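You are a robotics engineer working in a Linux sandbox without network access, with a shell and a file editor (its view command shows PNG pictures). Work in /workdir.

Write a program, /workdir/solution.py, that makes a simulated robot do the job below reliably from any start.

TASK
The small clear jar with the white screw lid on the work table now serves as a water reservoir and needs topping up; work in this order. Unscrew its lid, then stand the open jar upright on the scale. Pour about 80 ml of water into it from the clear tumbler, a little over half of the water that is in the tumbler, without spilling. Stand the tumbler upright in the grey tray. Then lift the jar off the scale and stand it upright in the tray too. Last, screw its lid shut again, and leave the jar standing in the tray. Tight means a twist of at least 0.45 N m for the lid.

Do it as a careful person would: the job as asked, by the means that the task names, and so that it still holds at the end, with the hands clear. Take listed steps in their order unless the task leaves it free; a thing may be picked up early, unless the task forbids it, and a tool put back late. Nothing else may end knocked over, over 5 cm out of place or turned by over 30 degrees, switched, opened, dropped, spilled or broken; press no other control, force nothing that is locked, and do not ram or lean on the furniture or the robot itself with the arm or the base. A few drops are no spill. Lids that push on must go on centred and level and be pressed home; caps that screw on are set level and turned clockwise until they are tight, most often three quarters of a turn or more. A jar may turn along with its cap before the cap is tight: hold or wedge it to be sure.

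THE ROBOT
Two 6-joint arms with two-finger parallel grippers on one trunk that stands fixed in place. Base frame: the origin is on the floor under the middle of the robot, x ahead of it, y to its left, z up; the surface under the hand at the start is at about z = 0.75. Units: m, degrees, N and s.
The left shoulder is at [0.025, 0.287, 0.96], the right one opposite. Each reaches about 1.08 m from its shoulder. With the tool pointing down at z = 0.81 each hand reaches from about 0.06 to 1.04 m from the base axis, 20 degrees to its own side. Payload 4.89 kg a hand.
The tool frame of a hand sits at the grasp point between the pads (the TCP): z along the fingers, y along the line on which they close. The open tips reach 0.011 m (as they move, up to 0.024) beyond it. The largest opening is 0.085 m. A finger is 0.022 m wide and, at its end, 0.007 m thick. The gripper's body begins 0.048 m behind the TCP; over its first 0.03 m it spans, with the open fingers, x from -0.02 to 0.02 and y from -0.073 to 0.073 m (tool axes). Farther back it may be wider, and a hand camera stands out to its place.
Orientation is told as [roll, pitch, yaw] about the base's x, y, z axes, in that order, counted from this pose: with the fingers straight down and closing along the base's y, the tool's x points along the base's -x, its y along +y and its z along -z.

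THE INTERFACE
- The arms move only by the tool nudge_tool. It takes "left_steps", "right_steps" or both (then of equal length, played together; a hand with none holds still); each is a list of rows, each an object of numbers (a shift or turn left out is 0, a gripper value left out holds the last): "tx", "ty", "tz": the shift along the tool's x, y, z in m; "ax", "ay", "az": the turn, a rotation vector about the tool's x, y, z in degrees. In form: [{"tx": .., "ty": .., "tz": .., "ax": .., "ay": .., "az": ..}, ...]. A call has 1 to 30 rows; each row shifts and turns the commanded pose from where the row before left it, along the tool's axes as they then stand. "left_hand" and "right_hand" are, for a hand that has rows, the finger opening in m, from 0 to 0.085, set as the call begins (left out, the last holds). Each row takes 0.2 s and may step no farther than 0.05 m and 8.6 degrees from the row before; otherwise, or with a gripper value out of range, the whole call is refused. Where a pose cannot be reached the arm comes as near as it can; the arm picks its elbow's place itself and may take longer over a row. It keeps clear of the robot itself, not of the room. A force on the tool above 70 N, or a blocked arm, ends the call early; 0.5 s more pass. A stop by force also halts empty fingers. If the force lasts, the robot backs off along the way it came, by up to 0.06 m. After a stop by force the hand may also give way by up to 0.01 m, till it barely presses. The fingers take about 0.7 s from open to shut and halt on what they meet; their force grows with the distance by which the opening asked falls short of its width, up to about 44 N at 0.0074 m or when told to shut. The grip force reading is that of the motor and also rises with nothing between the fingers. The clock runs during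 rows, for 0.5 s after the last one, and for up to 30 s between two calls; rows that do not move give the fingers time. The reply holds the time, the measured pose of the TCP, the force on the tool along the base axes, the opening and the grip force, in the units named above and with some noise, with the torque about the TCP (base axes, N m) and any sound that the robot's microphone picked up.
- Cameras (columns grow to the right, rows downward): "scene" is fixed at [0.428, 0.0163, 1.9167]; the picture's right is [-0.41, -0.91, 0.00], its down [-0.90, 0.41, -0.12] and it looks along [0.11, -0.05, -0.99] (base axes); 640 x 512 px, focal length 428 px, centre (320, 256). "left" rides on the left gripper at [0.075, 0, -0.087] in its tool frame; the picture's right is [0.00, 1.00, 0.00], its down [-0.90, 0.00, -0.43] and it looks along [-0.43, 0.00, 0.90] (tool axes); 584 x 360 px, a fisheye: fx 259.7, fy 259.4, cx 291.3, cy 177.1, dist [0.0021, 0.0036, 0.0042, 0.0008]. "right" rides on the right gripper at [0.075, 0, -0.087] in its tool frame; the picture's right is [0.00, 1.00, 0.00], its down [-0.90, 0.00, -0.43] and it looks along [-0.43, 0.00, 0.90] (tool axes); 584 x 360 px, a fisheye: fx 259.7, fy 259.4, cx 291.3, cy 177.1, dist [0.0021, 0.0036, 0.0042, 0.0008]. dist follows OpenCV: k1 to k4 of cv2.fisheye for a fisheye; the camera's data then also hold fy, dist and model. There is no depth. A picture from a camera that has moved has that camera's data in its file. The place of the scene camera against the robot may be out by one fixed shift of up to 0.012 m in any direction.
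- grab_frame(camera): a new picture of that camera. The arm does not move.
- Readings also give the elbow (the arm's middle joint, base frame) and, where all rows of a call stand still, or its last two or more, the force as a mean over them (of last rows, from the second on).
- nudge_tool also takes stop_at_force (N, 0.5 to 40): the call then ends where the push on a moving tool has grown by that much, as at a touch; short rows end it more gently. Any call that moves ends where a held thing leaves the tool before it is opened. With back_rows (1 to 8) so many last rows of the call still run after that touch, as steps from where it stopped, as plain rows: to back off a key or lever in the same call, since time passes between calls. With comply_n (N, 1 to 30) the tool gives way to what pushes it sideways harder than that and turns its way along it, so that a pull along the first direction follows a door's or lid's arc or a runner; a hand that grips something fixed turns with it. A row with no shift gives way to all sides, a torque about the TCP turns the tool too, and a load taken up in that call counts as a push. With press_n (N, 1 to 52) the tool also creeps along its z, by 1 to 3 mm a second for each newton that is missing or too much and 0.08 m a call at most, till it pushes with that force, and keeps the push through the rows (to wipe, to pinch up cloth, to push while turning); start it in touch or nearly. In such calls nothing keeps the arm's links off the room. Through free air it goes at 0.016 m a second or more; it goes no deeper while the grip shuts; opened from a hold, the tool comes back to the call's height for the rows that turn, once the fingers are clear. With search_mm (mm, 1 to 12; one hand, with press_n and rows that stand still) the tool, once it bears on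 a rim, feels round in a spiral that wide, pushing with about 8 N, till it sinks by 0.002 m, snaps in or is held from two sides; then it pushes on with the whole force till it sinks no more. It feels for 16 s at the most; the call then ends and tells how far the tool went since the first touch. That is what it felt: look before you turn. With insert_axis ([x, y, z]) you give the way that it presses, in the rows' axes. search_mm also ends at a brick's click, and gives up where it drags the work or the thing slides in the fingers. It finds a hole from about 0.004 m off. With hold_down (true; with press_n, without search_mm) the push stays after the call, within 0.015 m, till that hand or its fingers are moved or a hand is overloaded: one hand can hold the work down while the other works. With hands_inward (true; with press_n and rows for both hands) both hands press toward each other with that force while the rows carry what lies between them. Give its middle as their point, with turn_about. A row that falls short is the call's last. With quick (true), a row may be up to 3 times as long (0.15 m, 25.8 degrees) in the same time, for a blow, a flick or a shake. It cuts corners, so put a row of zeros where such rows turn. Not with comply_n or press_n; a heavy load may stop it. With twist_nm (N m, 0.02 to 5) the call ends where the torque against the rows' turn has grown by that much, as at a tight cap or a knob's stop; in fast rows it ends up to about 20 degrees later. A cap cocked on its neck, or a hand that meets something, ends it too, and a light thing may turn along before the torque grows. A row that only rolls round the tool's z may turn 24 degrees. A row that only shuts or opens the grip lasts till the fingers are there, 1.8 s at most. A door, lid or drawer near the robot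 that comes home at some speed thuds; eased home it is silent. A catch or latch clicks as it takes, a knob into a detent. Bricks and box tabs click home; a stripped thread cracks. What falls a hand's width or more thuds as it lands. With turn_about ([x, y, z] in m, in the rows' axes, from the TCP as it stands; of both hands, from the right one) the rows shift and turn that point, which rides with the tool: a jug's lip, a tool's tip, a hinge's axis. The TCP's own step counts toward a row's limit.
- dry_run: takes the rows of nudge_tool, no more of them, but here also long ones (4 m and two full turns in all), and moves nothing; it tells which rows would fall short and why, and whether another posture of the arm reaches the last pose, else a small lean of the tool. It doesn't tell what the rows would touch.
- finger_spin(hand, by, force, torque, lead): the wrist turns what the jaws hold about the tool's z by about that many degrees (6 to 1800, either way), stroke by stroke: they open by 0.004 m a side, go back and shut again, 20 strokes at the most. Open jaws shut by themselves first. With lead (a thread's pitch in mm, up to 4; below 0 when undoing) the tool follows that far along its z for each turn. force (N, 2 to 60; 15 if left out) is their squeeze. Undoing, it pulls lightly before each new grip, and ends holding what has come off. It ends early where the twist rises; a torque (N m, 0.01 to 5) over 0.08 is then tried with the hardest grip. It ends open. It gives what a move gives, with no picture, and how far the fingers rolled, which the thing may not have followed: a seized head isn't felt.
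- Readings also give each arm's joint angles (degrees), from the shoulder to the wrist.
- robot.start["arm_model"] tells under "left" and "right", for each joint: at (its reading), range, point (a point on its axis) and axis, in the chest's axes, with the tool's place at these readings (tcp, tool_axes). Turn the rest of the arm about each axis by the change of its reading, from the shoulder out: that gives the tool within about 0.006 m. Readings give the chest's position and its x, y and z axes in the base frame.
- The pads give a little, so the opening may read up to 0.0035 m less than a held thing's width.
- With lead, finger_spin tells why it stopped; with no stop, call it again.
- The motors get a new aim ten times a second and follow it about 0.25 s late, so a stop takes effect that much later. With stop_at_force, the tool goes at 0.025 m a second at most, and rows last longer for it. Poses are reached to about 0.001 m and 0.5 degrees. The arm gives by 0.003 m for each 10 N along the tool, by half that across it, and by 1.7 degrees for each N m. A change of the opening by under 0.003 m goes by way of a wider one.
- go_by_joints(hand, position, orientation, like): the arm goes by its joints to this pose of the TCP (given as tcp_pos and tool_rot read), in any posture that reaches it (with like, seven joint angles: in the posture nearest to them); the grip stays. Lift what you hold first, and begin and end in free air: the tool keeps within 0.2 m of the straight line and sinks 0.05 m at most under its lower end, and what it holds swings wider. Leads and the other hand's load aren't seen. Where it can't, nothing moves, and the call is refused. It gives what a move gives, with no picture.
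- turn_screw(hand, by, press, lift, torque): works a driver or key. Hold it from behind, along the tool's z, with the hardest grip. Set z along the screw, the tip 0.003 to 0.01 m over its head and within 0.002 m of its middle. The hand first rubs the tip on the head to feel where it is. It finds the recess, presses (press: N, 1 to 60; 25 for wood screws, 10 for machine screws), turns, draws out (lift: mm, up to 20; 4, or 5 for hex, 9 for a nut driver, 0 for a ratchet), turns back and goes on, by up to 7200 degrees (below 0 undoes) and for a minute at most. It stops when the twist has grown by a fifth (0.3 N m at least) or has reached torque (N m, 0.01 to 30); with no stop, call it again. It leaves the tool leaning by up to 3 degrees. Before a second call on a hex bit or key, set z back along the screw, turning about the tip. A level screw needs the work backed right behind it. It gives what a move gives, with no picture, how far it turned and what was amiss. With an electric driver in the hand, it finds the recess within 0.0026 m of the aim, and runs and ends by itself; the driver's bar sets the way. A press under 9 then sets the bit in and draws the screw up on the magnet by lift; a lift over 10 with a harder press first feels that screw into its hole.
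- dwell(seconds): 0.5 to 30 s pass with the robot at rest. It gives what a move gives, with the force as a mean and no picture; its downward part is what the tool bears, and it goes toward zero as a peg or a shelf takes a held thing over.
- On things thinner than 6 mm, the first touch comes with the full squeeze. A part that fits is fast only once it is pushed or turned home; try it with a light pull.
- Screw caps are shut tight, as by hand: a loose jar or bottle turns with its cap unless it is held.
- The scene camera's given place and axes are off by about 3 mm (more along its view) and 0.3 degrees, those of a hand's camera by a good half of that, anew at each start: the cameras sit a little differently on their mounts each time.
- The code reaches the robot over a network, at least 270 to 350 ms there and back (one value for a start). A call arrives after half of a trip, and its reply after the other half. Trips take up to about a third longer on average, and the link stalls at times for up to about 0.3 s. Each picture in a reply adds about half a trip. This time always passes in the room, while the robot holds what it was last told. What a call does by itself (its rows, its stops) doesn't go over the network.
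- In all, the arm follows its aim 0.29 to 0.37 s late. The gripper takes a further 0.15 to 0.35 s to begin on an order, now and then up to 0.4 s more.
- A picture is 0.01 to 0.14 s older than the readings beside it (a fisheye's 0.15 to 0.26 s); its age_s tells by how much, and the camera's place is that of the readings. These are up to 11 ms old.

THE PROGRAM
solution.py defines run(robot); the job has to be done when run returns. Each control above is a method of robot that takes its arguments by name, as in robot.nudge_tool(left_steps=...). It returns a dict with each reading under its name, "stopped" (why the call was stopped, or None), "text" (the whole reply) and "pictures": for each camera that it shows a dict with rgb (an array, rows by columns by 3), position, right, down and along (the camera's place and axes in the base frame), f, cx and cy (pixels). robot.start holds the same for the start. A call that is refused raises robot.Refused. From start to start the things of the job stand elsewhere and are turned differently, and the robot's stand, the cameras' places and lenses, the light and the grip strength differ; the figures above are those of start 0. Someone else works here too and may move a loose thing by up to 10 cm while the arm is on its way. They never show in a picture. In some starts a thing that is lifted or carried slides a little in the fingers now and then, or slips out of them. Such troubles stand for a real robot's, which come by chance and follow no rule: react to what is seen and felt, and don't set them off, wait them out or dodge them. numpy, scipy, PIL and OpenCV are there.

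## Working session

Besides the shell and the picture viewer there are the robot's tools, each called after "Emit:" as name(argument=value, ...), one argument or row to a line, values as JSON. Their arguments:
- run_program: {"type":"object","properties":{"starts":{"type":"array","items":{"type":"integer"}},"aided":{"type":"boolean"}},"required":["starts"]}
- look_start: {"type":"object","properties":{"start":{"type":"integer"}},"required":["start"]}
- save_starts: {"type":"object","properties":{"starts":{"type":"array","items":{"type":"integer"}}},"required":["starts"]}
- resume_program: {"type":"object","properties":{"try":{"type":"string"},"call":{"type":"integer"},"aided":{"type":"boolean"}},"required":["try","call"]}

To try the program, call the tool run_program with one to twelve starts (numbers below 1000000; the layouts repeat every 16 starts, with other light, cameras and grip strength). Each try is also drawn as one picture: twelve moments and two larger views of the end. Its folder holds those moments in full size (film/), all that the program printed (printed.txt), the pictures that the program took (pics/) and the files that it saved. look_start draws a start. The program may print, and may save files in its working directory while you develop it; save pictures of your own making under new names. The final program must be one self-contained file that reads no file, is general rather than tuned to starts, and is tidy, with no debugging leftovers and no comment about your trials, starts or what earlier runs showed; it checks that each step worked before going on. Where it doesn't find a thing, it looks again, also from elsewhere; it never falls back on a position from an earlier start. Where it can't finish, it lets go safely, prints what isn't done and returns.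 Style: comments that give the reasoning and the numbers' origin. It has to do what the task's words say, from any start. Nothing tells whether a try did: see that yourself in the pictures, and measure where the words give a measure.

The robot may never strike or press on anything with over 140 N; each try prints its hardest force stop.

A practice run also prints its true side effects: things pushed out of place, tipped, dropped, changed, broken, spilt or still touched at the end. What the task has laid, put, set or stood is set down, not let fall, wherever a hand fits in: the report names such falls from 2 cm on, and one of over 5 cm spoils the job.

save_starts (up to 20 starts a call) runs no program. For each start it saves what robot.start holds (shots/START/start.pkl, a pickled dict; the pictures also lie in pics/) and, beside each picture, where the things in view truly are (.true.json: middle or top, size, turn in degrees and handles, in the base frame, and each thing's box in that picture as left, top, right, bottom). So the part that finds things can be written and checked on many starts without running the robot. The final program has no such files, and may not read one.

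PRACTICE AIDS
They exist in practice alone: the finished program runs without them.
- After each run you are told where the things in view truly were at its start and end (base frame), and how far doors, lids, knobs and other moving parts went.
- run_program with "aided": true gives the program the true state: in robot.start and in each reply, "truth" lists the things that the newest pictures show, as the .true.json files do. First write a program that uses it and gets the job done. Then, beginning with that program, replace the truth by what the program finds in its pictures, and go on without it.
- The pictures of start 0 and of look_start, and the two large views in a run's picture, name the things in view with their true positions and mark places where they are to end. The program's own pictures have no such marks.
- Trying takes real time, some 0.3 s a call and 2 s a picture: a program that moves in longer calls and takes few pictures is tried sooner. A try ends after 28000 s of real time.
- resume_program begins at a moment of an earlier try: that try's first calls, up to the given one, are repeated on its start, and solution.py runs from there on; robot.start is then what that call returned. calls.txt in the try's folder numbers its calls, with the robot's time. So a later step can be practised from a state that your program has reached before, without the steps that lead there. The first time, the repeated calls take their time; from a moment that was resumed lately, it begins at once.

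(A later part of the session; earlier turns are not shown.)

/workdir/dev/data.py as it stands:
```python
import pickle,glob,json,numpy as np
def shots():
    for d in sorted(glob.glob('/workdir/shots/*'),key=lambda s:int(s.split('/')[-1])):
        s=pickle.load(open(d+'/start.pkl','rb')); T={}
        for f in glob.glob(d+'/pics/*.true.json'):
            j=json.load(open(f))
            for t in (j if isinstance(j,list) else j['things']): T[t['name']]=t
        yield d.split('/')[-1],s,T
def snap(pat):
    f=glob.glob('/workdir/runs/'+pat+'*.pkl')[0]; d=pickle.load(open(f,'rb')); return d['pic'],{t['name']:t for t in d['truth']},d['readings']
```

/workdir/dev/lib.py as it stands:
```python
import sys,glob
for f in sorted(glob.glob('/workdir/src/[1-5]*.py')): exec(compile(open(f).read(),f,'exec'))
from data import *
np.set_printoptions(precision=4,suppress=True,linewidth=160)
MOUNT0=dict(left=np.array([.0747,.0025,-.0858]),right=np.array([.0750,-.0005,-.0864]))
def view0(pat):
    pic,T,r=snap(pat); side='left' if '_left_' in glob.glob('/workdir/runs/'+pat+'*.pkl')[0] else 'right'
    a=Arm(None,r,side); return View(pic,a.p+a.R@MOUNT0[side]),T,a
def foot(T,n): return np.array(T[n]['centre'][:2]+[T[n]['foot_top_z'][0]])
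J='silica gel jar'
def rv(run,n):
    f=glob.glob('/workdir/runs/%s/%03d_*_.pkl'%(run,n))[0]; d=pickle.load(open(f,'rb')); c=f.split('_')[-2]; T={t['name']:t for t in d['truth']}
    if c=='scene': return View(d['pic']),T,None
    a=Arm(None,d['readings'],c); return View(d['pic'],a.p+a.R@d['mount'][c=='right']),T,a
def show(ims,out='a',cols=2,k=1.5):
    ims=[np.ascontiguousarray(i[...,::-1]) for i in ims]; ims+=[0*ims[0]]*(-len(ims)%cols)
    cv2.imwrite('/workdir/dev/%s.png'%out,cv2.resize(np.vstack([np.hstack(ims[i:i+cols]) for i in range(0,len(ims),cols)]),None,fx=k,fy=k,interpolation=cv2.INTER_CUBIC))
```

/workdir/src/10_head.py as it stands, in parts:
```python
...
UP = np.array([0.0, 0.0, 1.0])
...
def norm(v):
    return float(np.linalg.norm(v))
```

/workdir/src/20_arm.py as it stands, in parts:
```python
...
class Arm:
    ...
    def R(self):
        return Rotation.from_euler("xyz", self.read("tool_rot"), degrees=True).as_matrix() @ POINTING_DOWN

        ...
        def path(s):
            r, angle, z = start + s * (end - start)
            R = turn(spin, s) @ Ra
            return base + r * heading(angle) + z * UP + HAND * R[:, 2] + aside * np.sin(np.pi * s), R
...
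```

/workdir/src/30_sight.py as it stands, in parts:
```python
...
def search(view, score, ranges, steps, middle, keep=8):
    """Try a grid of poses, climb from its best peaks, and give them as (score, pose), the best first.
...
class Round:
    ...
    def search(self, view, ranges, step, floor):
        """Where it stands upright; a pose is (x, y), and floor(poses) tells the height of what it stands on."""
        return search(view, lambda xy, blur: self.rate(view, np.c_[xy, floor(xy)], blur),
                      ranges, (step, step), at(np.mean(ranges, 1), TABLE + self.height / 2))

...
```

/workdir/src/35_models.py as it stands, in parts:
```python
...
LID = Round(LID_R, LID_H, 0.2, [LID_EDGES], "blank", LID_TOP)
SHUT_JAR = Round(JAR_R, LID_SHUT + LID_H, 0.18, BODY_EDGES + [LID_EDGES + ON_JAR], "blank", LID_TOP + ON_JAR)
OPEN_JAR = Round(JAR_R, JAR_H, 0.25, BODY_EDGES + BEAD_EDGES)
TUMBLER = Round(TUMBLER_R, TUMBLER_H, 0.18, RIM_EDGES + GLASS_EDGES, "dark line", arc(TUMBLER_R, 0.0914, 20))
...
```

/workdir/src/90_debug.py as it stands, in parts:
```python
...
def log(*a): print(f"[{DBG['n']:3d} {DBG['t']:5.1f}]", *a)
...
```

```bash
cd /workdir; c() { sed -n "/^\[ *$2 /,/^\[ *$3 /p" runs/019_start$1/printed.txt | grep -v "PIC" | sed 's/cpu.*//; s/STOP stopped in/STOP/; s/(left hand)//; s/(right hand)//; s/the force on the tool changed by as mu.*/force/' | cut -c1-170; }; echo "### 3"; c 3 52 62;  echo; c 3 88 132
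```

```text
### 3
[ 52 135.7] sight ('lid', True, [0.4782, 0.2791, 0.75], [(0.45, [0.4782, 0.2791]), (0.45, [0.4782, 0.2791])]) 
[ 52 135.7] ===== jar_to_scale
[ 53 139.8]   L 11  p [0.519, 0.4715, 1.1217] w 0.085 F [-0.6, 0.4, -0.1] Tz 0.0  
[ 54 143.8]   L 0  p [0.6397, 0.4703, 1.0798] w 0.085 F [0.1, -0.1, -0.2] Tz 0.01  
[ 55 148.6]   R 17  p [0.7212, 0.0593, 0.867] w 0.0679 F [-0.7, -0.2, 4.4] Tz 0.0  
[ 56 148.6] search_held (0.24, 'foot', [0.711, 0.0541, 0.7723], 'shift', [-0.0163, -0.0083, -0.0168], 'lean', [-2.6, -1.1]) 
[ 57 152.0]   R 2  p [0.7394, 0.0673, 0.8812] w 0.0535 F [-0.4, -1.2, 5.7] Tz 0.02  
The jar slipped; taking it again.
[ 58 153.4]   R 16 {'stop_at_force': 3.0} p [0.7391, 0.0676, 0.8822] w 0.053 F [0.1, 0.3, 4.0] Tz -0.01 STOP row 3 : force
[ 59 155.1]   R 1 {'right_hand': 0.085} p [0.7377, 0.0666, 0.8813] w 0.0851 F [0.0, 0.1, 0.2] Tz -0.01  
[ 60 157.4]   R 7  p [0.6753, 0.0347, 0.8965] w 0.0851 F [-0.5, -0.2, -0.2] Tz 0.0  
[ 60 157.4] choose_grip ('jar', 1, -153) 
[ 61 159.6]   R 4  p [0.6549, 0.0265, 0.9452] w 0.0851 F [-0.3, 0.7, 0.8] Tz -0.02  

[ 88 217.7]   R 5  p [0.5899, 0.0381, 0.815] w 0.0853 F [0.4, -0.3, 0.2] Tz 0.05  
[ 90 220.9]   R 7  p [0.6064, 0.0249, 0.8156] w 0.0853 F [0.7, -0.4, 0.6] Tz -0.01  
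[ 91 220.9] weigh None 
[ 92 220.9] sight ('jar', True, [0.7505, 0.0477, 0.768], [(0.1, [0.7154, 0.0504]), (0.46, [0.7505, 0.0477])]) 
[ 93 220.9] search_held (0.13, 'foot', [0.6858, 0.2201, 0.7796], 'shift', [-0.029, 0.0201, -0.0082], 'lean', [9.7, -6.9]) 
The tumbler slipped; taking it again.
[ 94 225.7]   L 17 {'stop_at_force': 3.0} p [0.7131, 0.2022, 0.8391] w 0.0795 F [0.0, -0.4, -4.7] Tz 0.02 STOP row 3 : force
[ 95 227.2]   L 1 {'left_hand': 0.085} p [0.7124, 0.2024, 0.8395] w 0.0851 F [-0.4, 0.4, 0.2] Tz 0.0  
[ 96 229.5]   L 7  p [0.6556, 0.2434, 0.8545] w 0.0851 F [-0.1, 0.6, 0.3] Tz 0.03  
[ 97 234.3]   R 19  p [0.6195, -0.4504, 1.0501] w 0.0853 F [1.1, 0.4, 1.4] Tz -0.05  
[ 97 234.3] choose_grip ('tumbler', 16, -186) 
[ 98 237.0]   L 7  p [0.6422, 0.2064, 0.9031] w 0.0851 F [0.6, -0.3, -0.7] Tz 0.0  
[ 99 237.0] sight ('tumbler', True, [0.6801, 0.2239, 0.75], [(0.05, [0.7188, 0.1919]), (0.34, [0.6801, 0.2239])]) 
[ 99 237.0] choose_grip ('tumbler', 16, -180) 
[100 240.4]   L 4  p [0.6089, 0.2236, 0.9017] w 0.0851 F [0.0, 0.1, -0.1] Tz 0.03  
[101 240.4] sight ('tumbler', True, [0.6811, 0.2237, 0.75], [(0.3, [0.6811, 0.2237]), (0.3, [0.6812, 0.2237])]) 
[102 243.6]   L 5  p [0.6066, 0.2244, 0.818] w 0.0851 F [-0.5, 0.1, 0.1] Tz 0.0  
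[103 243.6] sight ('tumbler', True, [0.6845, 0.2227, 0.75], [(0.2, [0.6845, 0.2227]), (0.2, [0.682, 0.2229])]) 
[104 247.7]   L 9  p [0.6817, 0.2225, 0.8011] w 0.0851 F [-0.6, 0.3, 1.0] Tz -0.01  
[105 247.7] sight ('tumbler', True, [0.6813, 0.223, 0.75], [(0.15, [0.6813, 0.223]), (0.14, [0.68, 0.2234])]) 
[106 251.5]   L 8  p [0.6123, 0.2227, 0.8156] w 0.0851 F [0.1, 0.1, 0.2] Tz -0.07  
[106 251.5] choose_grip ('tumbler', 16, -180) 
[107 254.5]   L 8  p [0.6084, 0.2233, 0.9023] w 0.0851 F [0.4, -1.4, 0.5] Tz 0.0  
[108 254.5] sight ('tumbler', True, [0.6827, 0.2234, 0.75], [(0.34, [0.6827, 0.2234]), (0.34, [0.6828, 0.2233])]) 
[109 257.6]   L 5  p [0.6087, 0.2221, 0.8167] w 0.0851 F [-0.8, 0.2, 0.0] Tz 0.0  
[110 257.6] sight ('tumbler', True, [0.6836, 0.2225, 0.75], [(0.22, [0.6835, 0.2225]), (0.22, [0.6836, 0.2225])]) 
[111 261.6]   L 9  p [0.6798, 0.2233, 0.8032] w 0.0851 F [0.4, 0.1, 0.2] Tz 0.0  
[112 261.6] sight ('tumbler', True, [0.6812, 0.2229, 0.75], [(0.16, [0.6812, 0.2229]), (0.16, [0.6799, 0.2233])]) 
[113 264.2]   L 2  p [0.6783, 0.2226, 0.8011] w 0.0851 F [0.7, -0.8, 0.1] Tz -0.02  
[114 267.4]   L 1 {'left_hand': 0.0} p [0.6785, 0.223, 0.8012] w 0.0754 F [-0.1, -0.8, 0.0] Tz 0.01  
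[115 267.4] check_scene ([[0.9298, 0.2254, -4.65], [0.709, 0.0615, 0.3]], [(0.37, [0.7454, 0.0516]), (0.37, [0.7455, 0.0517]), (0.01, [0.4805, 0.2491]), (0.17, [0.3498, 0
[116 273.6]   L 12  p [0.7358, 0.1882, 0.839] w 0.0754 F [-1.2, -0.4, -4.0] Tz 0.02  
[117 278.8]   R 20  p [0.5975, 0.0297, 0.8126] w 0.0853 F [0.3, 0.5, 0.5] Tz -0.02  
[119 281.6]   R 5  p [0.5907, 0.0373, 0.8159] w 0.0853 F [0.3, 0.6, 0.1] Tz 0.0  
[121 284.9]   R 7  p [0.6071, 0.0249, 0.8153] w 0.0853 F [0.3, 1.0, 1.0] Tz 0.02  
[122 284.9] weigh None 
[123 284.9] sight ('jar', True, [0.7512, 0.048, 0.768], [(0.47, [0.7512, 0.0479]), (0.47, [0.7512, 0.048])]) 
[124 284.9] search_held (0.23, 'foot', [0.7413, 0.1844, 0.7929], 'shift', [0.0032, -0.0023, 0.005], 'lean', [-2.2, 1.5]) 
[125 292.6]   L 18  p [0.7442, 0.1121, 0.9112] w 0.0754 F [-0.5, 0.0, -4.5] Tz 0.01  
[126 296.3]   L 13  p [0.7435, 0.1126, 0.9126] w 0.0739 F [-0.2, 0.3, -3.7] Tz -0.02  
[127 298.3]   R 5  p [0.596, 0.0308, 0.8161] w 0.0853 F [-0.1, -0.5, 0.1] Tz -0.03  
[129 301.1]   R 5  p [0.5901, 0.0387, 0.8152] w 0.0853 F [1.0, 0.9, 0.5] Tz -0.02  
[131 304.2]   R 7  p [0.6082, 0.024, 0.8133] w 0.0853 F [0.3, -0.4, -0.2] Tz 0.01  
```

View /workdir/runs/019_start3/film.png

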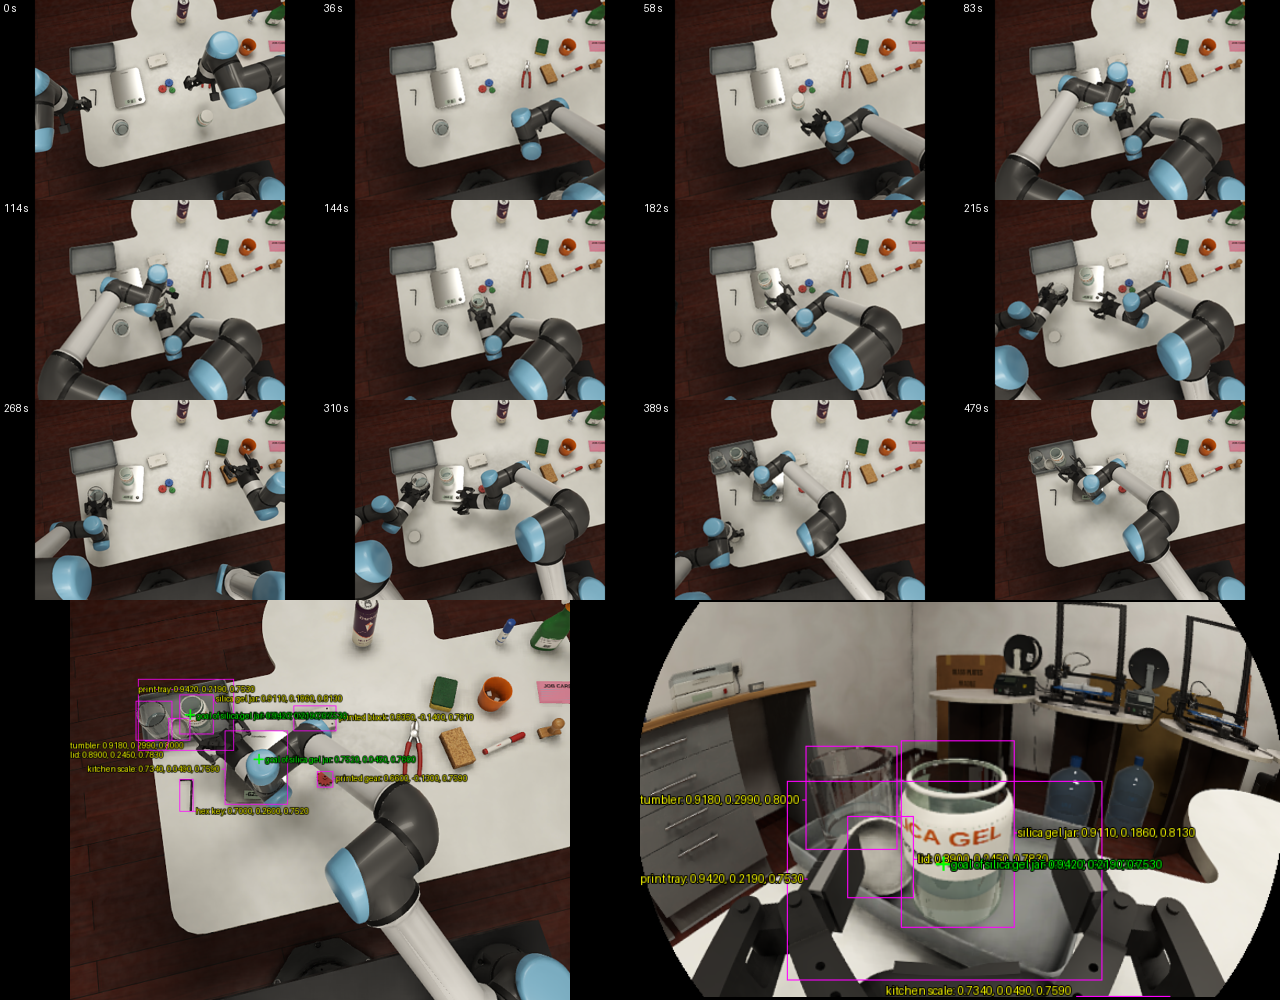

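```bash
cd /workdir; cat > dev/c.sh <<'E'
f=$(ls -d /workdir/runs/$1*/ | head -1); g=$f/log.txt; [ -f $g ] || g=$f/printed.txt
sed -n "/^\[ *$2 /,/^\[ *$3 /p" $g | grep -v "PIC" | sed 's/cpu.*//; s/STOP stopped in/STOP/; s/(left hand)//; s/(right hand)//; s/the force on the tool changed by as mu.*/force/' | cut -c1-${4:-170}
E
bash dev/c.sh 019_start3 80 86; echo "## 4"; bash dev/c.sh 019_start4 48 60; echo ...;  bash dev/c.sh 019_start4 72 116; echo "## 15"; bash dev/c.sh 019_start15 84 104; cat runs/019_start4/calls.txt | sed -n 50,60p | cut -c1-200
```

```text
[ 80 198.6]   L 8  p [0.4753, 0.1268, 0.8022] w 0.085 F [0.0, 0.4, -0.6] Tz 0.0  
[ 81 198.6] sight ('tumbler', True, [0.4801, 0.1278, 0.75], [(0.38, [0.4801, 0.1278]), (0.38, [0.4801, 0.1278])]) 
[ 82 201.3]   L 2  p [0.4777, 0.1275, 0.8024] w 0.085 F [-0.5, -0.7, -0.9] Tz 0.01  
[ 83 203.6]   L 1 {'left_hand': 0.0} p [0.4775, 0.1277, 0.8024] w 0.0766 F [0.1, -0.2, 1.3] Tz -0.04  
[ 84 203.6] check_scene ([[0.9298, 0.2254, -4.65], [0.709, 0.0615, 0.3]], [(0.35, [0.7221, 0.0646]), (0.35, [0.722, 0.0645]), (0.46, [0.4736, 0.2815]), (0.46, [0.4735, 0.
[ 85 209.8]   L 18  p [0.7123, 0.2015, 0.8408] w 0.0795 F [-0.1, -0.2, -4.3] Tz -0.01  
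[ 86 214.9]   R 20  p [0.6004, 0.0297, 0.8149] w 0.0853 F [-0.3, 0.2, -0.8] Tz -0.04  
## 4
[ 48 141.1]   L 1 {'left_hand': 0.0} p [0.4508, -0.0243, 0.8011] w 0.0764 F [0.3, -0.4, 0.4] Tz 0.04  
[ 49 141.1] check_scene ([[0.9519, 0.0873, 6.6], [0.708, 0.0105, 0.15]], [(0.32, [0.7361, 0.008]), (0.32, [0.7361, 0.0079]), (0.37, [0.4897, 0.1986]), (0.37, [0.4895, 0.1
[ 50 147.5]   L 18  p [0.7112, 0.1509, 0.8416] w 0.0794 F [0.0, -0.2, -3.4] Tz 0.0  
[ 51 152.2]   R 18  p [0.5989, -0.0214, 0.8139] w 0.0853 F [0.1, 0.2, 0.1] Tz -0.02  
[ 53 155.1]   R 5  p [0.5883, -0.0133, 0.8146] w 0.0853 F [0.3, -1.0, -0.1] Tz 0.02  
[ 55 158.5]   R 7  p [0.6051, -0.0255, 0.8154] w 0.0853 F [0.1, -0.1, -0.7] Tz -0.04  
[ 56 158.5] weigh None 
[ 57 158.5] sight ('jar', True, [0.7573, 0.0008, 0.768], [(0.14, [0.7086, 0.0006]), (0.48, [0.7573, 0.0008])]) 
[ 58 158.5] search_held (0.07, 'foot', [0.7107, 0.1513, 0.7847], 'shift', [-0.0028, 0.0019, -0.0062], 'lean', [3.3, -2.7]) 
The tumbler slipped; taking it again.
[ 59 164.1]   L 18 {'stop_at_force': 3.0} p [0.7114, 0.1504, 0.8332] w 0.0794 F [0.0, -0.2, -3.9] Tz 0.0 STOP row 6 : force
[ 60 165.6]   L 1 {'left_hand': 0.085} p [0.7114, 0.1505, 0.8336] w 0.085 F [-0.4, -0.6, -0.3] Tz -0.01  
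...
[ 72 191.1]   L 1 {'left_hand': 0.0} p [0.6752, 0.1727, 0.8018] w 0.0745 F [0.6, -0.1, -0.5] Tz 0.02  
[ 73 191.1] check_scene ([[0.9519, 0.0873, 6.6], [0.708, 0.0105, 0.15]], [(0.31, [0.7673, 0.0002]), (0.31, [0.7671, 0.0]), (0.24, [0.4876, 0.1956]), (0.24, [0.4877, 0.195
[ 74 196.5]   L 9  p [0.7428, 0.1416, 0.8415] w 0.0776 F [-0.3, -0.1, 0.3] Tz -0.01  
[ 75 201.3]   R 18  p [0.5968, -0.0212, 0.8136] w 0.0853 F [-0.2, 0.2, -0.5] Tz 0.01  
[ 77 204.2]   R 5  p [0.589, -0.013, 0.8144] w 0.0853 F [0.2, 0.0, -0.7] Tz 0.04  
[ 79 207.6]   R 7  p [0.6062, -0.0253, 0.8163] w 0.0853 F [-0.7, 0.0, 0.7] Tz 0.01  
[ 80 207.6] weigh None 
[ 81 207.6] sight ('jar', True, [0.7574, 0.0012, 0.768], [(0.49, [0.7574, 0.0012]), (0.49, [0.7575, 0.0012])]) 
[ 82 207.6] search_held (0.18, 'foot', [0.7471, 0.1391, 0.7571], 'shift', [0.0022, -0.0014, -0.0325], 'lean', [-3.2, 2.3]) 
[ 83 216.1]   L 20  p [0.7547, 0.0383, 0.9371] w 0.0776 F [-0.2, -0.5, -5.2] Tz 0.0  
[ 84 219.6]   L 13  p [0.754, 0.0393, 0.9385] w 0.0776 F [0.7, 0.2, -2.9] Tz 0.01  
[ 85 221.7]   R 5  p [0.5956, -0.0204, 0.8148] w 0.0853 F [0.5, 0.2, 0.3] Tz -0.01  
[ 87 224.6]   R 5  p [0.5893, -0.0123, 0.8146] w 0.0853 F [-0.7, -0.6, 0.5] Tz 0.03  
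[ 89 228.0]   R 7  p [0.6058, -0.0265, 0.8154] w 0.0853 F [-0.7, 0.7, -0.2] Tz -0.01  
[ 90 228.0] weigh None 
[ 91 234.0]   L 21  p [0.7455, 0.1386, 0.8716] w 0.0776 F [-0.1, 1.0, -3.3] Tz 0.0  
The scale could not be read; the water was measured by the tilt alone.
[ 91 234.0] ===== tumbler_to_tray
[ 92 234.0] check_scene ([[0.9519, 0.0873, 6.6], [0.708, 0.0105, 0.15]], [(0.31, [0.7685, -0.0001]), (0.31, [0.7685, -0.0002]), (0.36, [0.4895, 0.198]), (0.36, [0.4895, 0
[ 93 240.4]   L 15  p [0.924, 0.1554, 0.8737] w 0.0776 F [0.3, 0.4, -2.4] Tz 0.01  
[ 94 240.4] search_held (0.2, 'foot', [0.9229, 0.1555, 0.7797], 'shift', [-0.0002, 0.0, -0.0096], 'lean', [0.9, 0.2]) 
[ 94 240.4] sight_tray [0.9519, 0.0873, 6.6] 
[ 95 243.4]   L 2  p [0.924, 0.1565, 0.8804] w 0.0776 F [0.1, 0.1, -2.8] Tz -0.04  
[ 96 246.2]   L 9 {'stop_at_force': 5} p [0.9236, 0.1562, 0.8527] w 0.0776 F [-0.8, 0.9, -3.0] Tz 0.02  
[ 97 248.8]   L 14 {'stop_at_force': 3.0} p [0.9233, 0.1567, 0.8473] w 0.0776 F [0.2, 0.2, -2.5] Tz -0.03 STOP row 8 : force
[ 98 250.3]   L 1 {'left_hand': 0.085} p [0.9233, 0.1567, 0.8475] w 0.0851 F [-1.2, 0.9, -0.3] Tz 0.0  
[ 99 252.7]   L 7  p [0.8545, 0.1681, 0.8622] w 0.0851 F [-0.8, 0.2, 0.2] Tz 0.03  
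[100 252.7] sight ('tumbler', True, [0.919, 0.1559, 0.754], [(0.4, [0.9189, 0.1559]), (0.4, [0.919, 0.1559])]) 
[100 252.7] sight_tray [0.9607, 0.0843, 5.7] 
[100 252.7] ===== jar_to_tray
[101 258.1]   L 14  p [0.6204, 0.4507, 1.0496] w 0.0851 F [0.4, 0.8, -0.5] Tz -0.02  
[102 262.2]   L 0  p [0.5204, 0.47, 1.1198] w 0.0851 F [-0.3, -0.5, 0.0] Tz -0.01  
[102 262.2] choose_grip ('jar', 1, -159) 
[103 266.2]   R 13  p [0.6857, -0.0262, 0.9461] w 0.0853 F [-1.1, -0.2, -0.3] Tz -0.03  
[104 266.2] sight ('jar', True, [0.757, 0.0005, 0.768], [(0.46, [0.757, 0.0005]), (0.46, [0.757, 0.0005])]) 
[105 269.4]   R 5  p [0.6873, -0.0269, 0.8614] w 0.0853 F [-0.3, -0.2, 0.9] Tz 0.04  
[106 269.4] sight ('jar', True, [0.7565, 0.0007, 0.768], [(0.54, [0.7565, 0.0007]), (0.54, [0.7565, 0.0007])]) 
[107 273.2]   R 8  p [0.7504, -0.0005, 0.8448] w 0.0853 F [-0.6, 0.4, -0.1] Tz -0.03  
[108 273.2] sight ('jar', True, [0.7569, 0.001, 0.768], [(0.42, [0.757, 0.001]), (0.42, [0.7569, 0.001])]) 
[109 275.7]   R 2  p [0.7501, -0.0017, 0.846] w 0.0853 F [-0.8, -0.2, -0.2] Tz 0.05  
[110 278.1]   R 1 {'right_hand': 0.0} p [0.7499, -0.0016, 0.846] w 0.0701 F [0.2, 0.7, -0.1] Tz -0.01  
[111 285.3]   R 13  p [0.9277, 0.0412, 0.8683] w 0.054 F [-3.2, 0.2, 3.6] Tz -0.03  
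The jar slipped; taking it again.
[112 286.8]   R 18 {'stop_at_force': 3.0} p [0.9278, 0.041, 0.8683] w 0.054 F [-0.1, -0.6, 0.3] Tz -0.02 STOP row 3 : force
[113 288.5]   R 1 {'right_hand': 0.085} p [0.9286, 0.0407, 0.8684] w 0.0855 F [-0.8, -0.3, 0.4] Tz 0.01  
[114 290.9]   R 7  p [0.879, -0.0082, 0.883] w 0.0855 F [0.2, -0.4, -0.7] Tz -0.04  
[114 290.9] choose_grip ('jar', 1, -129) 
[115 293.1]   R 4  p [0.8843, -0.0125, 0.9323] w 0.0855 F [0.2, 0.2, -0.3] Tz -0.01  
## 15
[ 84 239.4]   R 9  p [0.7702, 0.0569, 0.8473] w 0.0851 F [-1.0, -0.7, 0.2] Tz 0.03  
[ 85 239.4] sight ('jar', True, [0.7755, 0.0597, 0.768], [(0.4, [0.7755, 0.0597]), (0.4, [0.7755, 0.0597])]) 
[ 86 243.1]   R 1 {'right_hand': 0.0} p [0.7702, 0.0569, 0.8474] w 0.0708 F [-0.3, -0.5, -1.2] Tz 0.01  
[ 87 249.8]   R 13  p [0.9526, 0.1434, 0.8671] w 0.0561 F [-0.4, -0.3, -2.2] Tz -0.04  
The jar slipped; taking it again.
[ 88 251.5]   R 17 {'stop_at_force': 3.0} p [0.952, 0.1436, 0.8659] w 0.0561 F [0.3, 0.5, 0.9] Tz -0.01 STOP row 4 : force
[ 89 253.4]   R 1 {'right_hand': 0.085} p [0.9516, 0.1431, 0.8661] w 0.0849 F [-0.8, 0.6, 0.7] Tz -0.01  
[ 90 255.9]   R 7  p [0.897, 0.098, 0.8795] w 0.0849 F [-0.6, -0.1, -0.1] Tz -0.02  
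[ 90 255.9] choose_grip ('jar', 1, -141) 
[ 91 258.1]   R 4  p [0.898, 0.0975, 0.9322] w 0.0849 F [0.4, 0.5, -0.8] Tz 0.01  
[ 92 258.1] sight ('jar', False, [0.9569, 0.1474, 0.754], [(0.1, [0.9613, 0.1473]), (0.24, [0.9218, 0.1186])]) 
[ 93 261.4]   R 4  p [0.8991, 0.0978, 1.0004] w 0.0849 F [-0.4, -0.1, 0.3] Tz 0.01  
[ 97 269.5]   L 4  p [0.4989, 0.3986, 1.1201] w 0.0849 F [-0.7, -0.1, 0.6] Tz -0.02  
[ 98 274.9]   R 21  p [0.4979, -0.3971, 1.1214] w 0.0849 F [0.4, -0.8, -0.6] Tz 0.01  
[102 283.1]   L 8  p [0.4504, 0.2009, 1.1192] w 0.0849 F [0.0, -0.1, -0.4] Tz 0.02  
[103 285.9]   R 8  p [0.4517, -0.2, 1.1199] w 0.0849 F [0.4, 0.0, -0.4] Tz 0.0  
50 147.5 s nudge_tool
51 152.2 s nudge_tool
52 152.6 s grab_frame
53 155.1 s nudge_tool
54 155.5 s grab_frame
55 158.5 s nudge_tool
56 158.8 s grab_frame
57 159.7 s grab_frame
58 161.1 s grab_frame
59 164.1 s nudge_tool
60 165.6 s nudge_tool
```

```bash
cd /workdir; grep -h "STOP\|stopped" runs/01[0-8]*/printed.txt | grep -i "force" | cut -c1-330 | head -3; ls runs/019_start6 runs/019_start6/film | head -70 | tr '\n' ' '; cd dev; cat > mv.py <<'E'
from lib import *
import os
# every change of a thing's true place between pictures while it is not near a hand, and each sight's error
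import re
for run in sorted(glob.glob('/workdir/runs/'+sys.argv[1]+'*')):
    last={}; out=[]
    for f in sorted(glob.glob(run+'/[0-9]*_.pkl')):
        d=pickle.load(open(f,'rb')); n=os.path.basename(f)[:3]
        for t in d['truth']:
            k=t['name']
            if k in('printed gear','support scrap'): continue
            c=np.array(t.get('centre',t.get('top')))
            if k in last and norm((c-last[k][1])[:2])>.004 and (k not in(J,'tumbler','lid') or (c[2]<.812 and abs(c[2]-last[k][1][2])<.002 and norm(c-last[k][1])<.13)): out.append('%s %s>%s %s'%(k[:9],last[k][0],n,np.round((c-last[k][1])[:2]*1000)))
            last[k]=n,c
    print(run[-7:],out)
E
python mv.py 019
```

```text
 133.4 set            l p [ 0.5055 -0.14    0.8903] w 0.0603 g 43 F [0.0, 0.2, 0.3] T [0.0, 0.04, 0.0] ["stopped in row 8 (left hand): the force on the tool changed by as much as was asked; the commanded pose now lies on the row's line, as far along as the tool got"]
 139.9 set            l p [ 0.502  -0.1382  0.8903] w 0.0603 g 43 F [0.0, -0.5, 0.7] T [0.01, 0.02, 0.03] ["stopped in row 9 (left hand): the force on the tool changed by as much as was asked; the commanded pose now lies on the row's line, as far along as the tool got"]
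 146.1 set            l p [ 0.5006 -0.1415  0.89  ] w 0.0603 g 44 F [-0.2, 0.0, 1.0] T [0.03, -0.01, 0.01] ["stopped in row 8 (left hand): the force on the tool changed by as much as was asked; the commanded pose now lies on the row's line, as far along as the tool got"]
runs/019_start6: 005_right_.pkl 007_right_.pkl 009_right_.pkl 011_scene_.pkl 013_right_.pkl 016_right_.pkl 031_scene_.pkl 033_left_.pkl 038_left_.pkl 042_right_.pkl 047_right_.pkl 050_left_.pkl 052_left_.pkl 054_left_.pkl 057_scene_.pkl 060_right_.pkl 061_right_.pkl 062_left_.pkl 065_right_.pkl 067_scene_.pkl 069_left_.pkl 074_left_.pkl 078_right_.pkl 080_right_.pkl 082_right_.pkl 085_right_.pkl 089_right_.pkl 090_right_.pkl 092_left_.pkl 094_left_.pkl 096_left_.pkl 098_right_.pkl 101_left_.pkl 102_right_.pkl 151_right_.pkl calls.txt film film.png pics printed.txt solution.py state_000.json state_038.json state_047.json state_066.json state_074.json state_089.json  runs/019_start6/film: 00_0s.png 01_28s.png 02_49s.png 03_70s.png 04_92s.png 05_124s.png 06_147s.png 07_180s.png 08_208s.png 09_250s.png 10_310s.png 11_352s.png _start1 []
start10 []
start11 []
start12 []
start15 ['tumbler 085>092 [24. 13.]', 'print tra 085>092 [46. 24.]']
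_start2 []
_start3 ['kitchen s 084>087 [ 24. -15.]', 'print tra 084>087 [ 9. -5.]', 'kitchen s 084>087 [13. 12.]', 'kitchen s 084>087 [ 24. -11.]']
_start4 ['kitchen s 049>052 [ 34. -12.]', 'kitchen s 049>052 [22. 23.]', 'kitchen s 049>052 [35. -6.]', 'tumbler 070>073 [ 0. -4.]', 'tumbler 108>116 [36.  4.]', 'print tra 108>116 [55. 18.]']
_start5 []
_start6 []
_start7 []
_start9 []
```

```bash
cd /workdir/dev; python - <<'E'
from lib import *
ims=[]
for r,n in(('019_start6',96),('019_start6',98),('019_start6',101),('019_start6',102),('019_start5',96),('019_start4',82)):
    v,T,a=rv(r,n); ims.append(v.picture['rgb']); print(n,T.get('lid'))
show(ims,k=1.2)
E
```

```text
96 {'name': 'lid', 'centre': [0.48, 0.2, 0.757], 'size': [0.061, 0.061, 0.015], 'yaw': 119.0, 'tilt': 0, 'foot_top_z': [0.75, 0.765]}
98 {'name': 'lid', 'centre': [0.48, 0.199, 0.758], 'size': [0.061, 0.061, 0.015], 'yaw': 119.0, 'tilt': 0, 'foot_top_z': [0.75, 0.765]}
101 {'name': 'lid', 'centre': [0.905, 0.145, 0.914], 'size': [0.061, 0.061, 0.015], 'yaw': -171.0, 'tilt': 1, 'foot_top_z': [0.906, 0.922]}
102 {'name': 'lid', 'centre': [0.905, 0.145, 0.914], 'size': [0.061, 0.061, 0.015], 'yaw': -171.0, 'tilt': 1, 'foot_top_z': [0.906, 0.922]}
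96 {'name': 'lid', 'centre': [0.905, 0.147, 0.903], 'size': [0.061, 0.061, 0.015], 'yaw': 158.0, 'tilt': 0, 'foot_top_z': [0.895, 0.91]}
82 {'name': 'lid', 'centre': [0.48, 0.2, 0.757], 'size': [0.061, 0.061, 0.015], 'yaw': -134.0, 'tilt': 0, 'foot_top_z': [0.75, 0.765]}
```

View /workdir/dev/a.png

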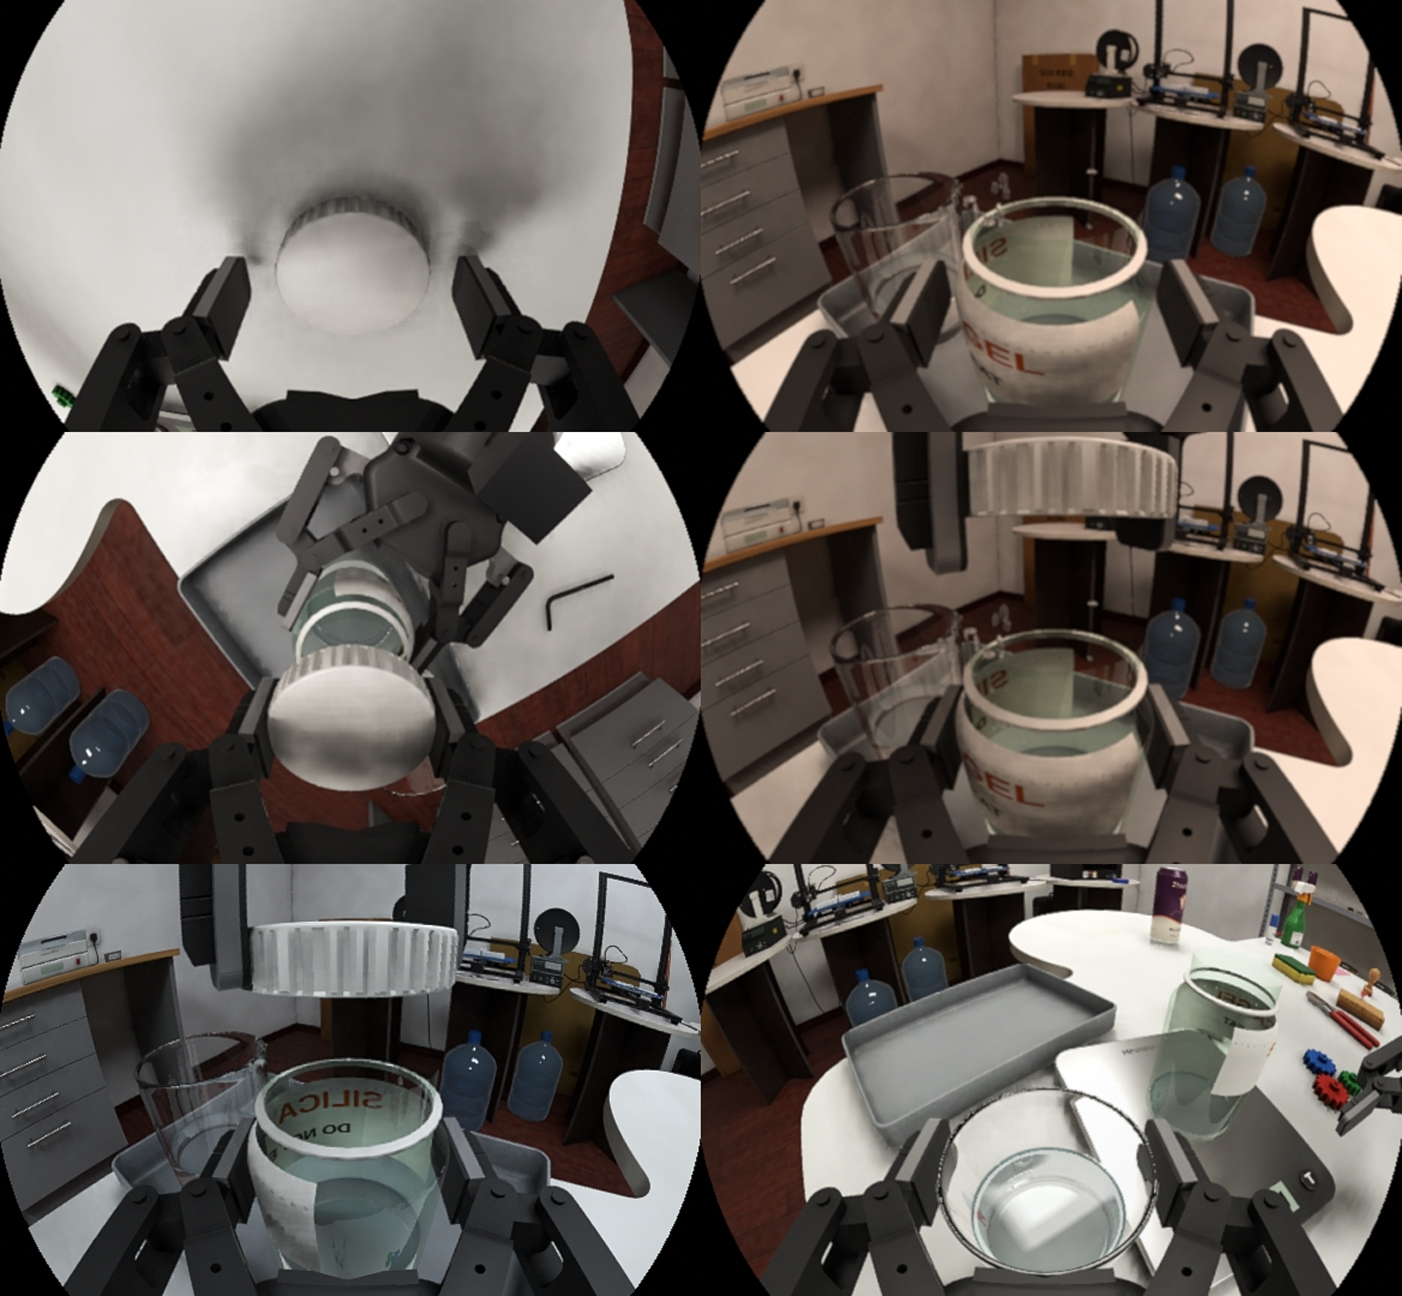

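```bash
cd /workdir/dev; cat > h1.py <<'E'
from lib import *
import re,os
def cases(pre):
  for run in sorted(glob.glob('/workdir/runs/'+pre+'*')):
    f=run+'/log.txt' if os.path.exists(run+'/log.txt') else run+'/printed.txt'; opened=False
    for l in open(f):
        opened|='jar_to_scale' in l
        m=re.match(r"\[ *(\d+) .*search_held \(([\d.]+), 'foot', (\[.*?\]), 'shift', (\[.*?\]), 'lean', (\[.*?\])",l)
        if not m: continue
        n=int(m[1]); fit=np.array(eval(m[3])); prior=fit-eval(m[4]); v,T,a=rv(os.path.basename(run),n)
        c=[k for k in (J,'tumbler','lid') if k in T and (k==J)==(a.side=='right')]
        k=min(c,key=lambda k:norm(np.array(T[k]['centre'])-a.p))
        yield run[-7:],n,k,{J:OPEN_JAR if opened else SHUT_JAR,'tumbler':TUMBLER,'lid':LID}[k],v,a,prior,T[k]
def fits(M,v,foot,axis,p,R,most,tone=True):
    ahead=np.cross(R[:,1],axis); keep=M.tone
    if not tone: M.tone=None
    def placed(q):
        sw=Rotation.from_rotvec(np.radians(q[:,2:])*R[:,1]); return p+sw.apply(foot-p+q[:,:1]*ahead-q[:,1:2]*axis),sw.apply(axis)
    def rate(q,b):
        f,ax=placed(q); return M.rate(v,f,b,ax)-(q[:,1]>most)-0.003*np.abs(q[:,2])
    out=[search(v,rate,[(-.002,.002),(-.002,.002),(-2,2)],(.001,.001,2.),p,1)[0],search(v,rate,[(-.012,.012),(-.018,most),(-36,36)],(.002,.002,4.),p,4)[0]]
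    M.tone=keep
    return [(s,q,*(x[0] for x in placed(q[None]))) for s,q in out]
if __name__=='__main__':
  for run,n,k,M,v,a,prior,t in cases('019'):
    H={J:.118,'tumbler':.092,'lid':.015}[k]; row=[]; bad=False
    for tone in (True,False)[:1+(M.tone is not None)]:
        F=fits(M,v,prior,UP,a.p,a.R,.012 if k=='lid' else .046,tone)
        s,q,f,ax=F[F[1][0]>F[0][0]+.04]; e=(np.array(t['centre'])-f-H/2*ax)@a.R*1000
        row.append('%.2f/%.2f q %s err %s'%(F[0][0],F[1][0],np.round(q*[1000,1000,1]).astype(int),np.round(e,1))); bad|=norm(e)>3 or F[1][0]>F[0][0]+.02
    if bad or k=='lid': print(run,n,k[:4],t['tilt'],' | '.join(row),flush=True)
E
time python h1.py
```

```text
_start1 12 sili 0 0.21/0.24 q [-1  1  2] err [-1.5 -0.2 -3.1] | 0.22/0.25 q [-1  1  2] err [-1.5 -0.2 -3.1]
_start1 46 lid 0 0.25/0.25 q [-1  0  1] err [-0.7  0.3  0.3] | 0.33/0.33 q [-1  0  2] err [-0.7  0.3  0.3]
_start1 116 lid 0 0.27/0.27 q [0 1 0] err [-1.1 -0.5  0. ] | 0.44/0.44 q [0 1 0] err [-0.9 -0.5 -0.3]
start10 32 lid 0 0.30/0.30 q [-1  1  0] err [-0.1  0.4 -0.9] | 0.35/0.35 q [-1  1  0] err [-0.2  0.4 -0.9]
start10 63 tumb 0 0.29/0.29 q [-1  0  3] err [-1.7  0.6 -1.8] | 0.30/0.32 q [-1  0  3] err [-1.7  0.6 -1.8]
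start10 106 lid 0 0.34/0.34 q [3 1 0] err [-0.5 -0.2 -0.5] | 0.45/0.45 q [3 1 0] err [-0.6 -0.2 -0.3]
start12 18 sili 0 0.22/0.28 q [  0   4 -16] err [10.5  0.5  2.9] | 0.23/0.29 q [  0   4 -16] err [10.5  0.5  2.9]
start12 49 lid 1 0.31/0.31 q [1 0 0] err [-0.   0.4 -0.5] | 0.38/0.38 q [1 0 0] err [ 0.1  0.4 -0.6]
start12 118 lid 0 0.28/0.27 q [ 1  1 -1] err [-0.5 -0.1  0.5] | 0.42/0.42 q [ 1  1 -1] err [-0.5 -0.1  0.6]
start15 35 lid 0 0.35/0.35 q [ 0 -2  0] err [-0.7  0.3 -1.4] | 0.43/0.43 q [ 0 -2  0] err [-0.6  0.3 -1.4]
start15 72 tumb 1 0.21/0.21 q [-5  4  3] err [ 1.7 -0.9 -5.9] | 0.29/0.31 q [-2  2  2] err [ 0.1 -0.9 -2.7]
_start2 13 sili 0 0.24/0.27 q [-1  0  2] err [-1.3  0.3 -0.6] | 0.25/0.28 q [-1  0  2] err [-1.4  0.3 -0.6]
_start2 45 lid 1 0.44/0.44 q [-2  0  0] err [-0.5 -0.3 -0.7] | 0.48/0.48 q [-2  0  0] err [-0.5 -0.3 -0.7]
_start2 115 lid 0 0.31/0.31 q [1 0 0] err [-0.7 -0.2  0.8] | 0.47/0.46 q [1 0 0] err [-0.7 -0.2  0.8]
_start3 14 sili 1 0.23/0.25 q [2 1 1] err [0.  0.4 0.7] | 0.24/0.27 q [3 1 0] err [1.  0.4 1.2]
_start3 47 lid 0 0.38/0.38 q [0 0 1] err [-0.4 -0.5 -1. ] | 0.44/0.44 q [0 0 1] err [-0.4 -0.5 -1. ]
_start3 56 sili 6 0.15/0.21 q [ 9 25 -2] err [ 6.1 -2.1 -5.7]
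_start3 93 tumb 39 0.03/0.09 q [ 7 26 12] err [ -8.9  -0.1 -30.6] | 0.10/0.21 q [ 7 25 12] err [ -9.1  -0.1 -30.3]
_start3 172 lid 0 0.24/0.24 q [ 0  1 -1] err [ 0.4 -0.2 -1.7] | 0.44/0.44 q [ 0  1 -1] err [ 0.3 -0.2 -1.3]
_start4 25 lid 0 0.32/0.32 q [-1  0  0] err [-0.2  0.5 -1. ] | 0.38/0.38 q [-1  0  0] err [-0.1  0.5 -1. ]
_start4 58 tumb 35 0.05/0.13 q [  8  29 -34] err [-0.6  0.3  0. ] | 0.16/0.23 q [ 9 17  8] err [ -8.4   0.3 -18.4]
_start4 82 tumb 0 0.03/0.30 q [ 2 42  4] err [ 1.   0.4 -4.7] | 0.11/0.30 q [ 3 41  4] err [ 0.3  0.4 -3.5]
_start4 94 tumb 4 0.22/0.22 q [-1  8 -1] err [ 0.7  1.  -3.8] | 0.29/0.29 q [0 8 0] err [ 0.5  1.  -3.8]
_start5 27 lid 0 0.36/0.36 q [0 1 0] err [-0.9 -0.2 -1.3] | 0.43/0.43 q [0 1 0] err [-0.9 -0.2 -1.3]
_start5 95 lid 0 0.27/0.27 q [ 0  1 -1] err [-0.5  0.2 -0.6] | 0.48/0.48 q [ 0  1 -1] err [-0.5  0.2 -0.6]
_start6 33 lid 0 0.34/0.34 q [ 0 -1  1] err [-0.4  0.2 -0.7] | 0.42/0.42 q [0 0 1] err [-0.3  0.2 -1. ]
_start6 101 lid 1 0.09/0.19 q [  1 -13   0] err [ 0.   0.1 -0.6] | 0.22/0.47 q [  1 -13   0] err [-0.   0.1 -0.3]
_start7 31 lid 0 0.31/0.31 q [-1  0  1] err [-0.9  0.2 -0.4] | 0.35/0.35 q [-1  0  1] err [-0.9  0.2 -0.4]
_start7 57 tumb 0 0.25/0.30 q [ 1 -2 -6] err [1.2 0.1 3.9] | 0.26/0.37 q [-8 46 -9] err [ 35.6   0.1 -30.8]
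_start7 76 tumb 0 0.27/0.30 q [ 1 -1  0] err [-1.1 -0.1  2.5] | 0.29/0.35 q [-4  2  3] err [ 0.  -0.1 -3.2]
_start7 117 lid 0 0.25/0.25 q [ 1  2 -1] err [ 0.1 -0.2 -1.4] | 0.41/0.41 q [ 1  2 -1] err [ 0.1 -0.2 -1.5]
_start9 30 lid 0 0.37/0.37 q [-1  0  1] err [-0.8  0.1  0.3] | 0.41/0.41 q [-1  0  1] err [-0.8  0.1  0.3]
_start9 118 lid 0 0.25/0.25 q [0 0 0] err [-0.7 -0.4 -0.9] | 0.48/0.48 q [0 0 0] err [-0.8 -0.4 -0.9]
real	1m37.595s
user	1m36.917s
sys	0m0.778s
```

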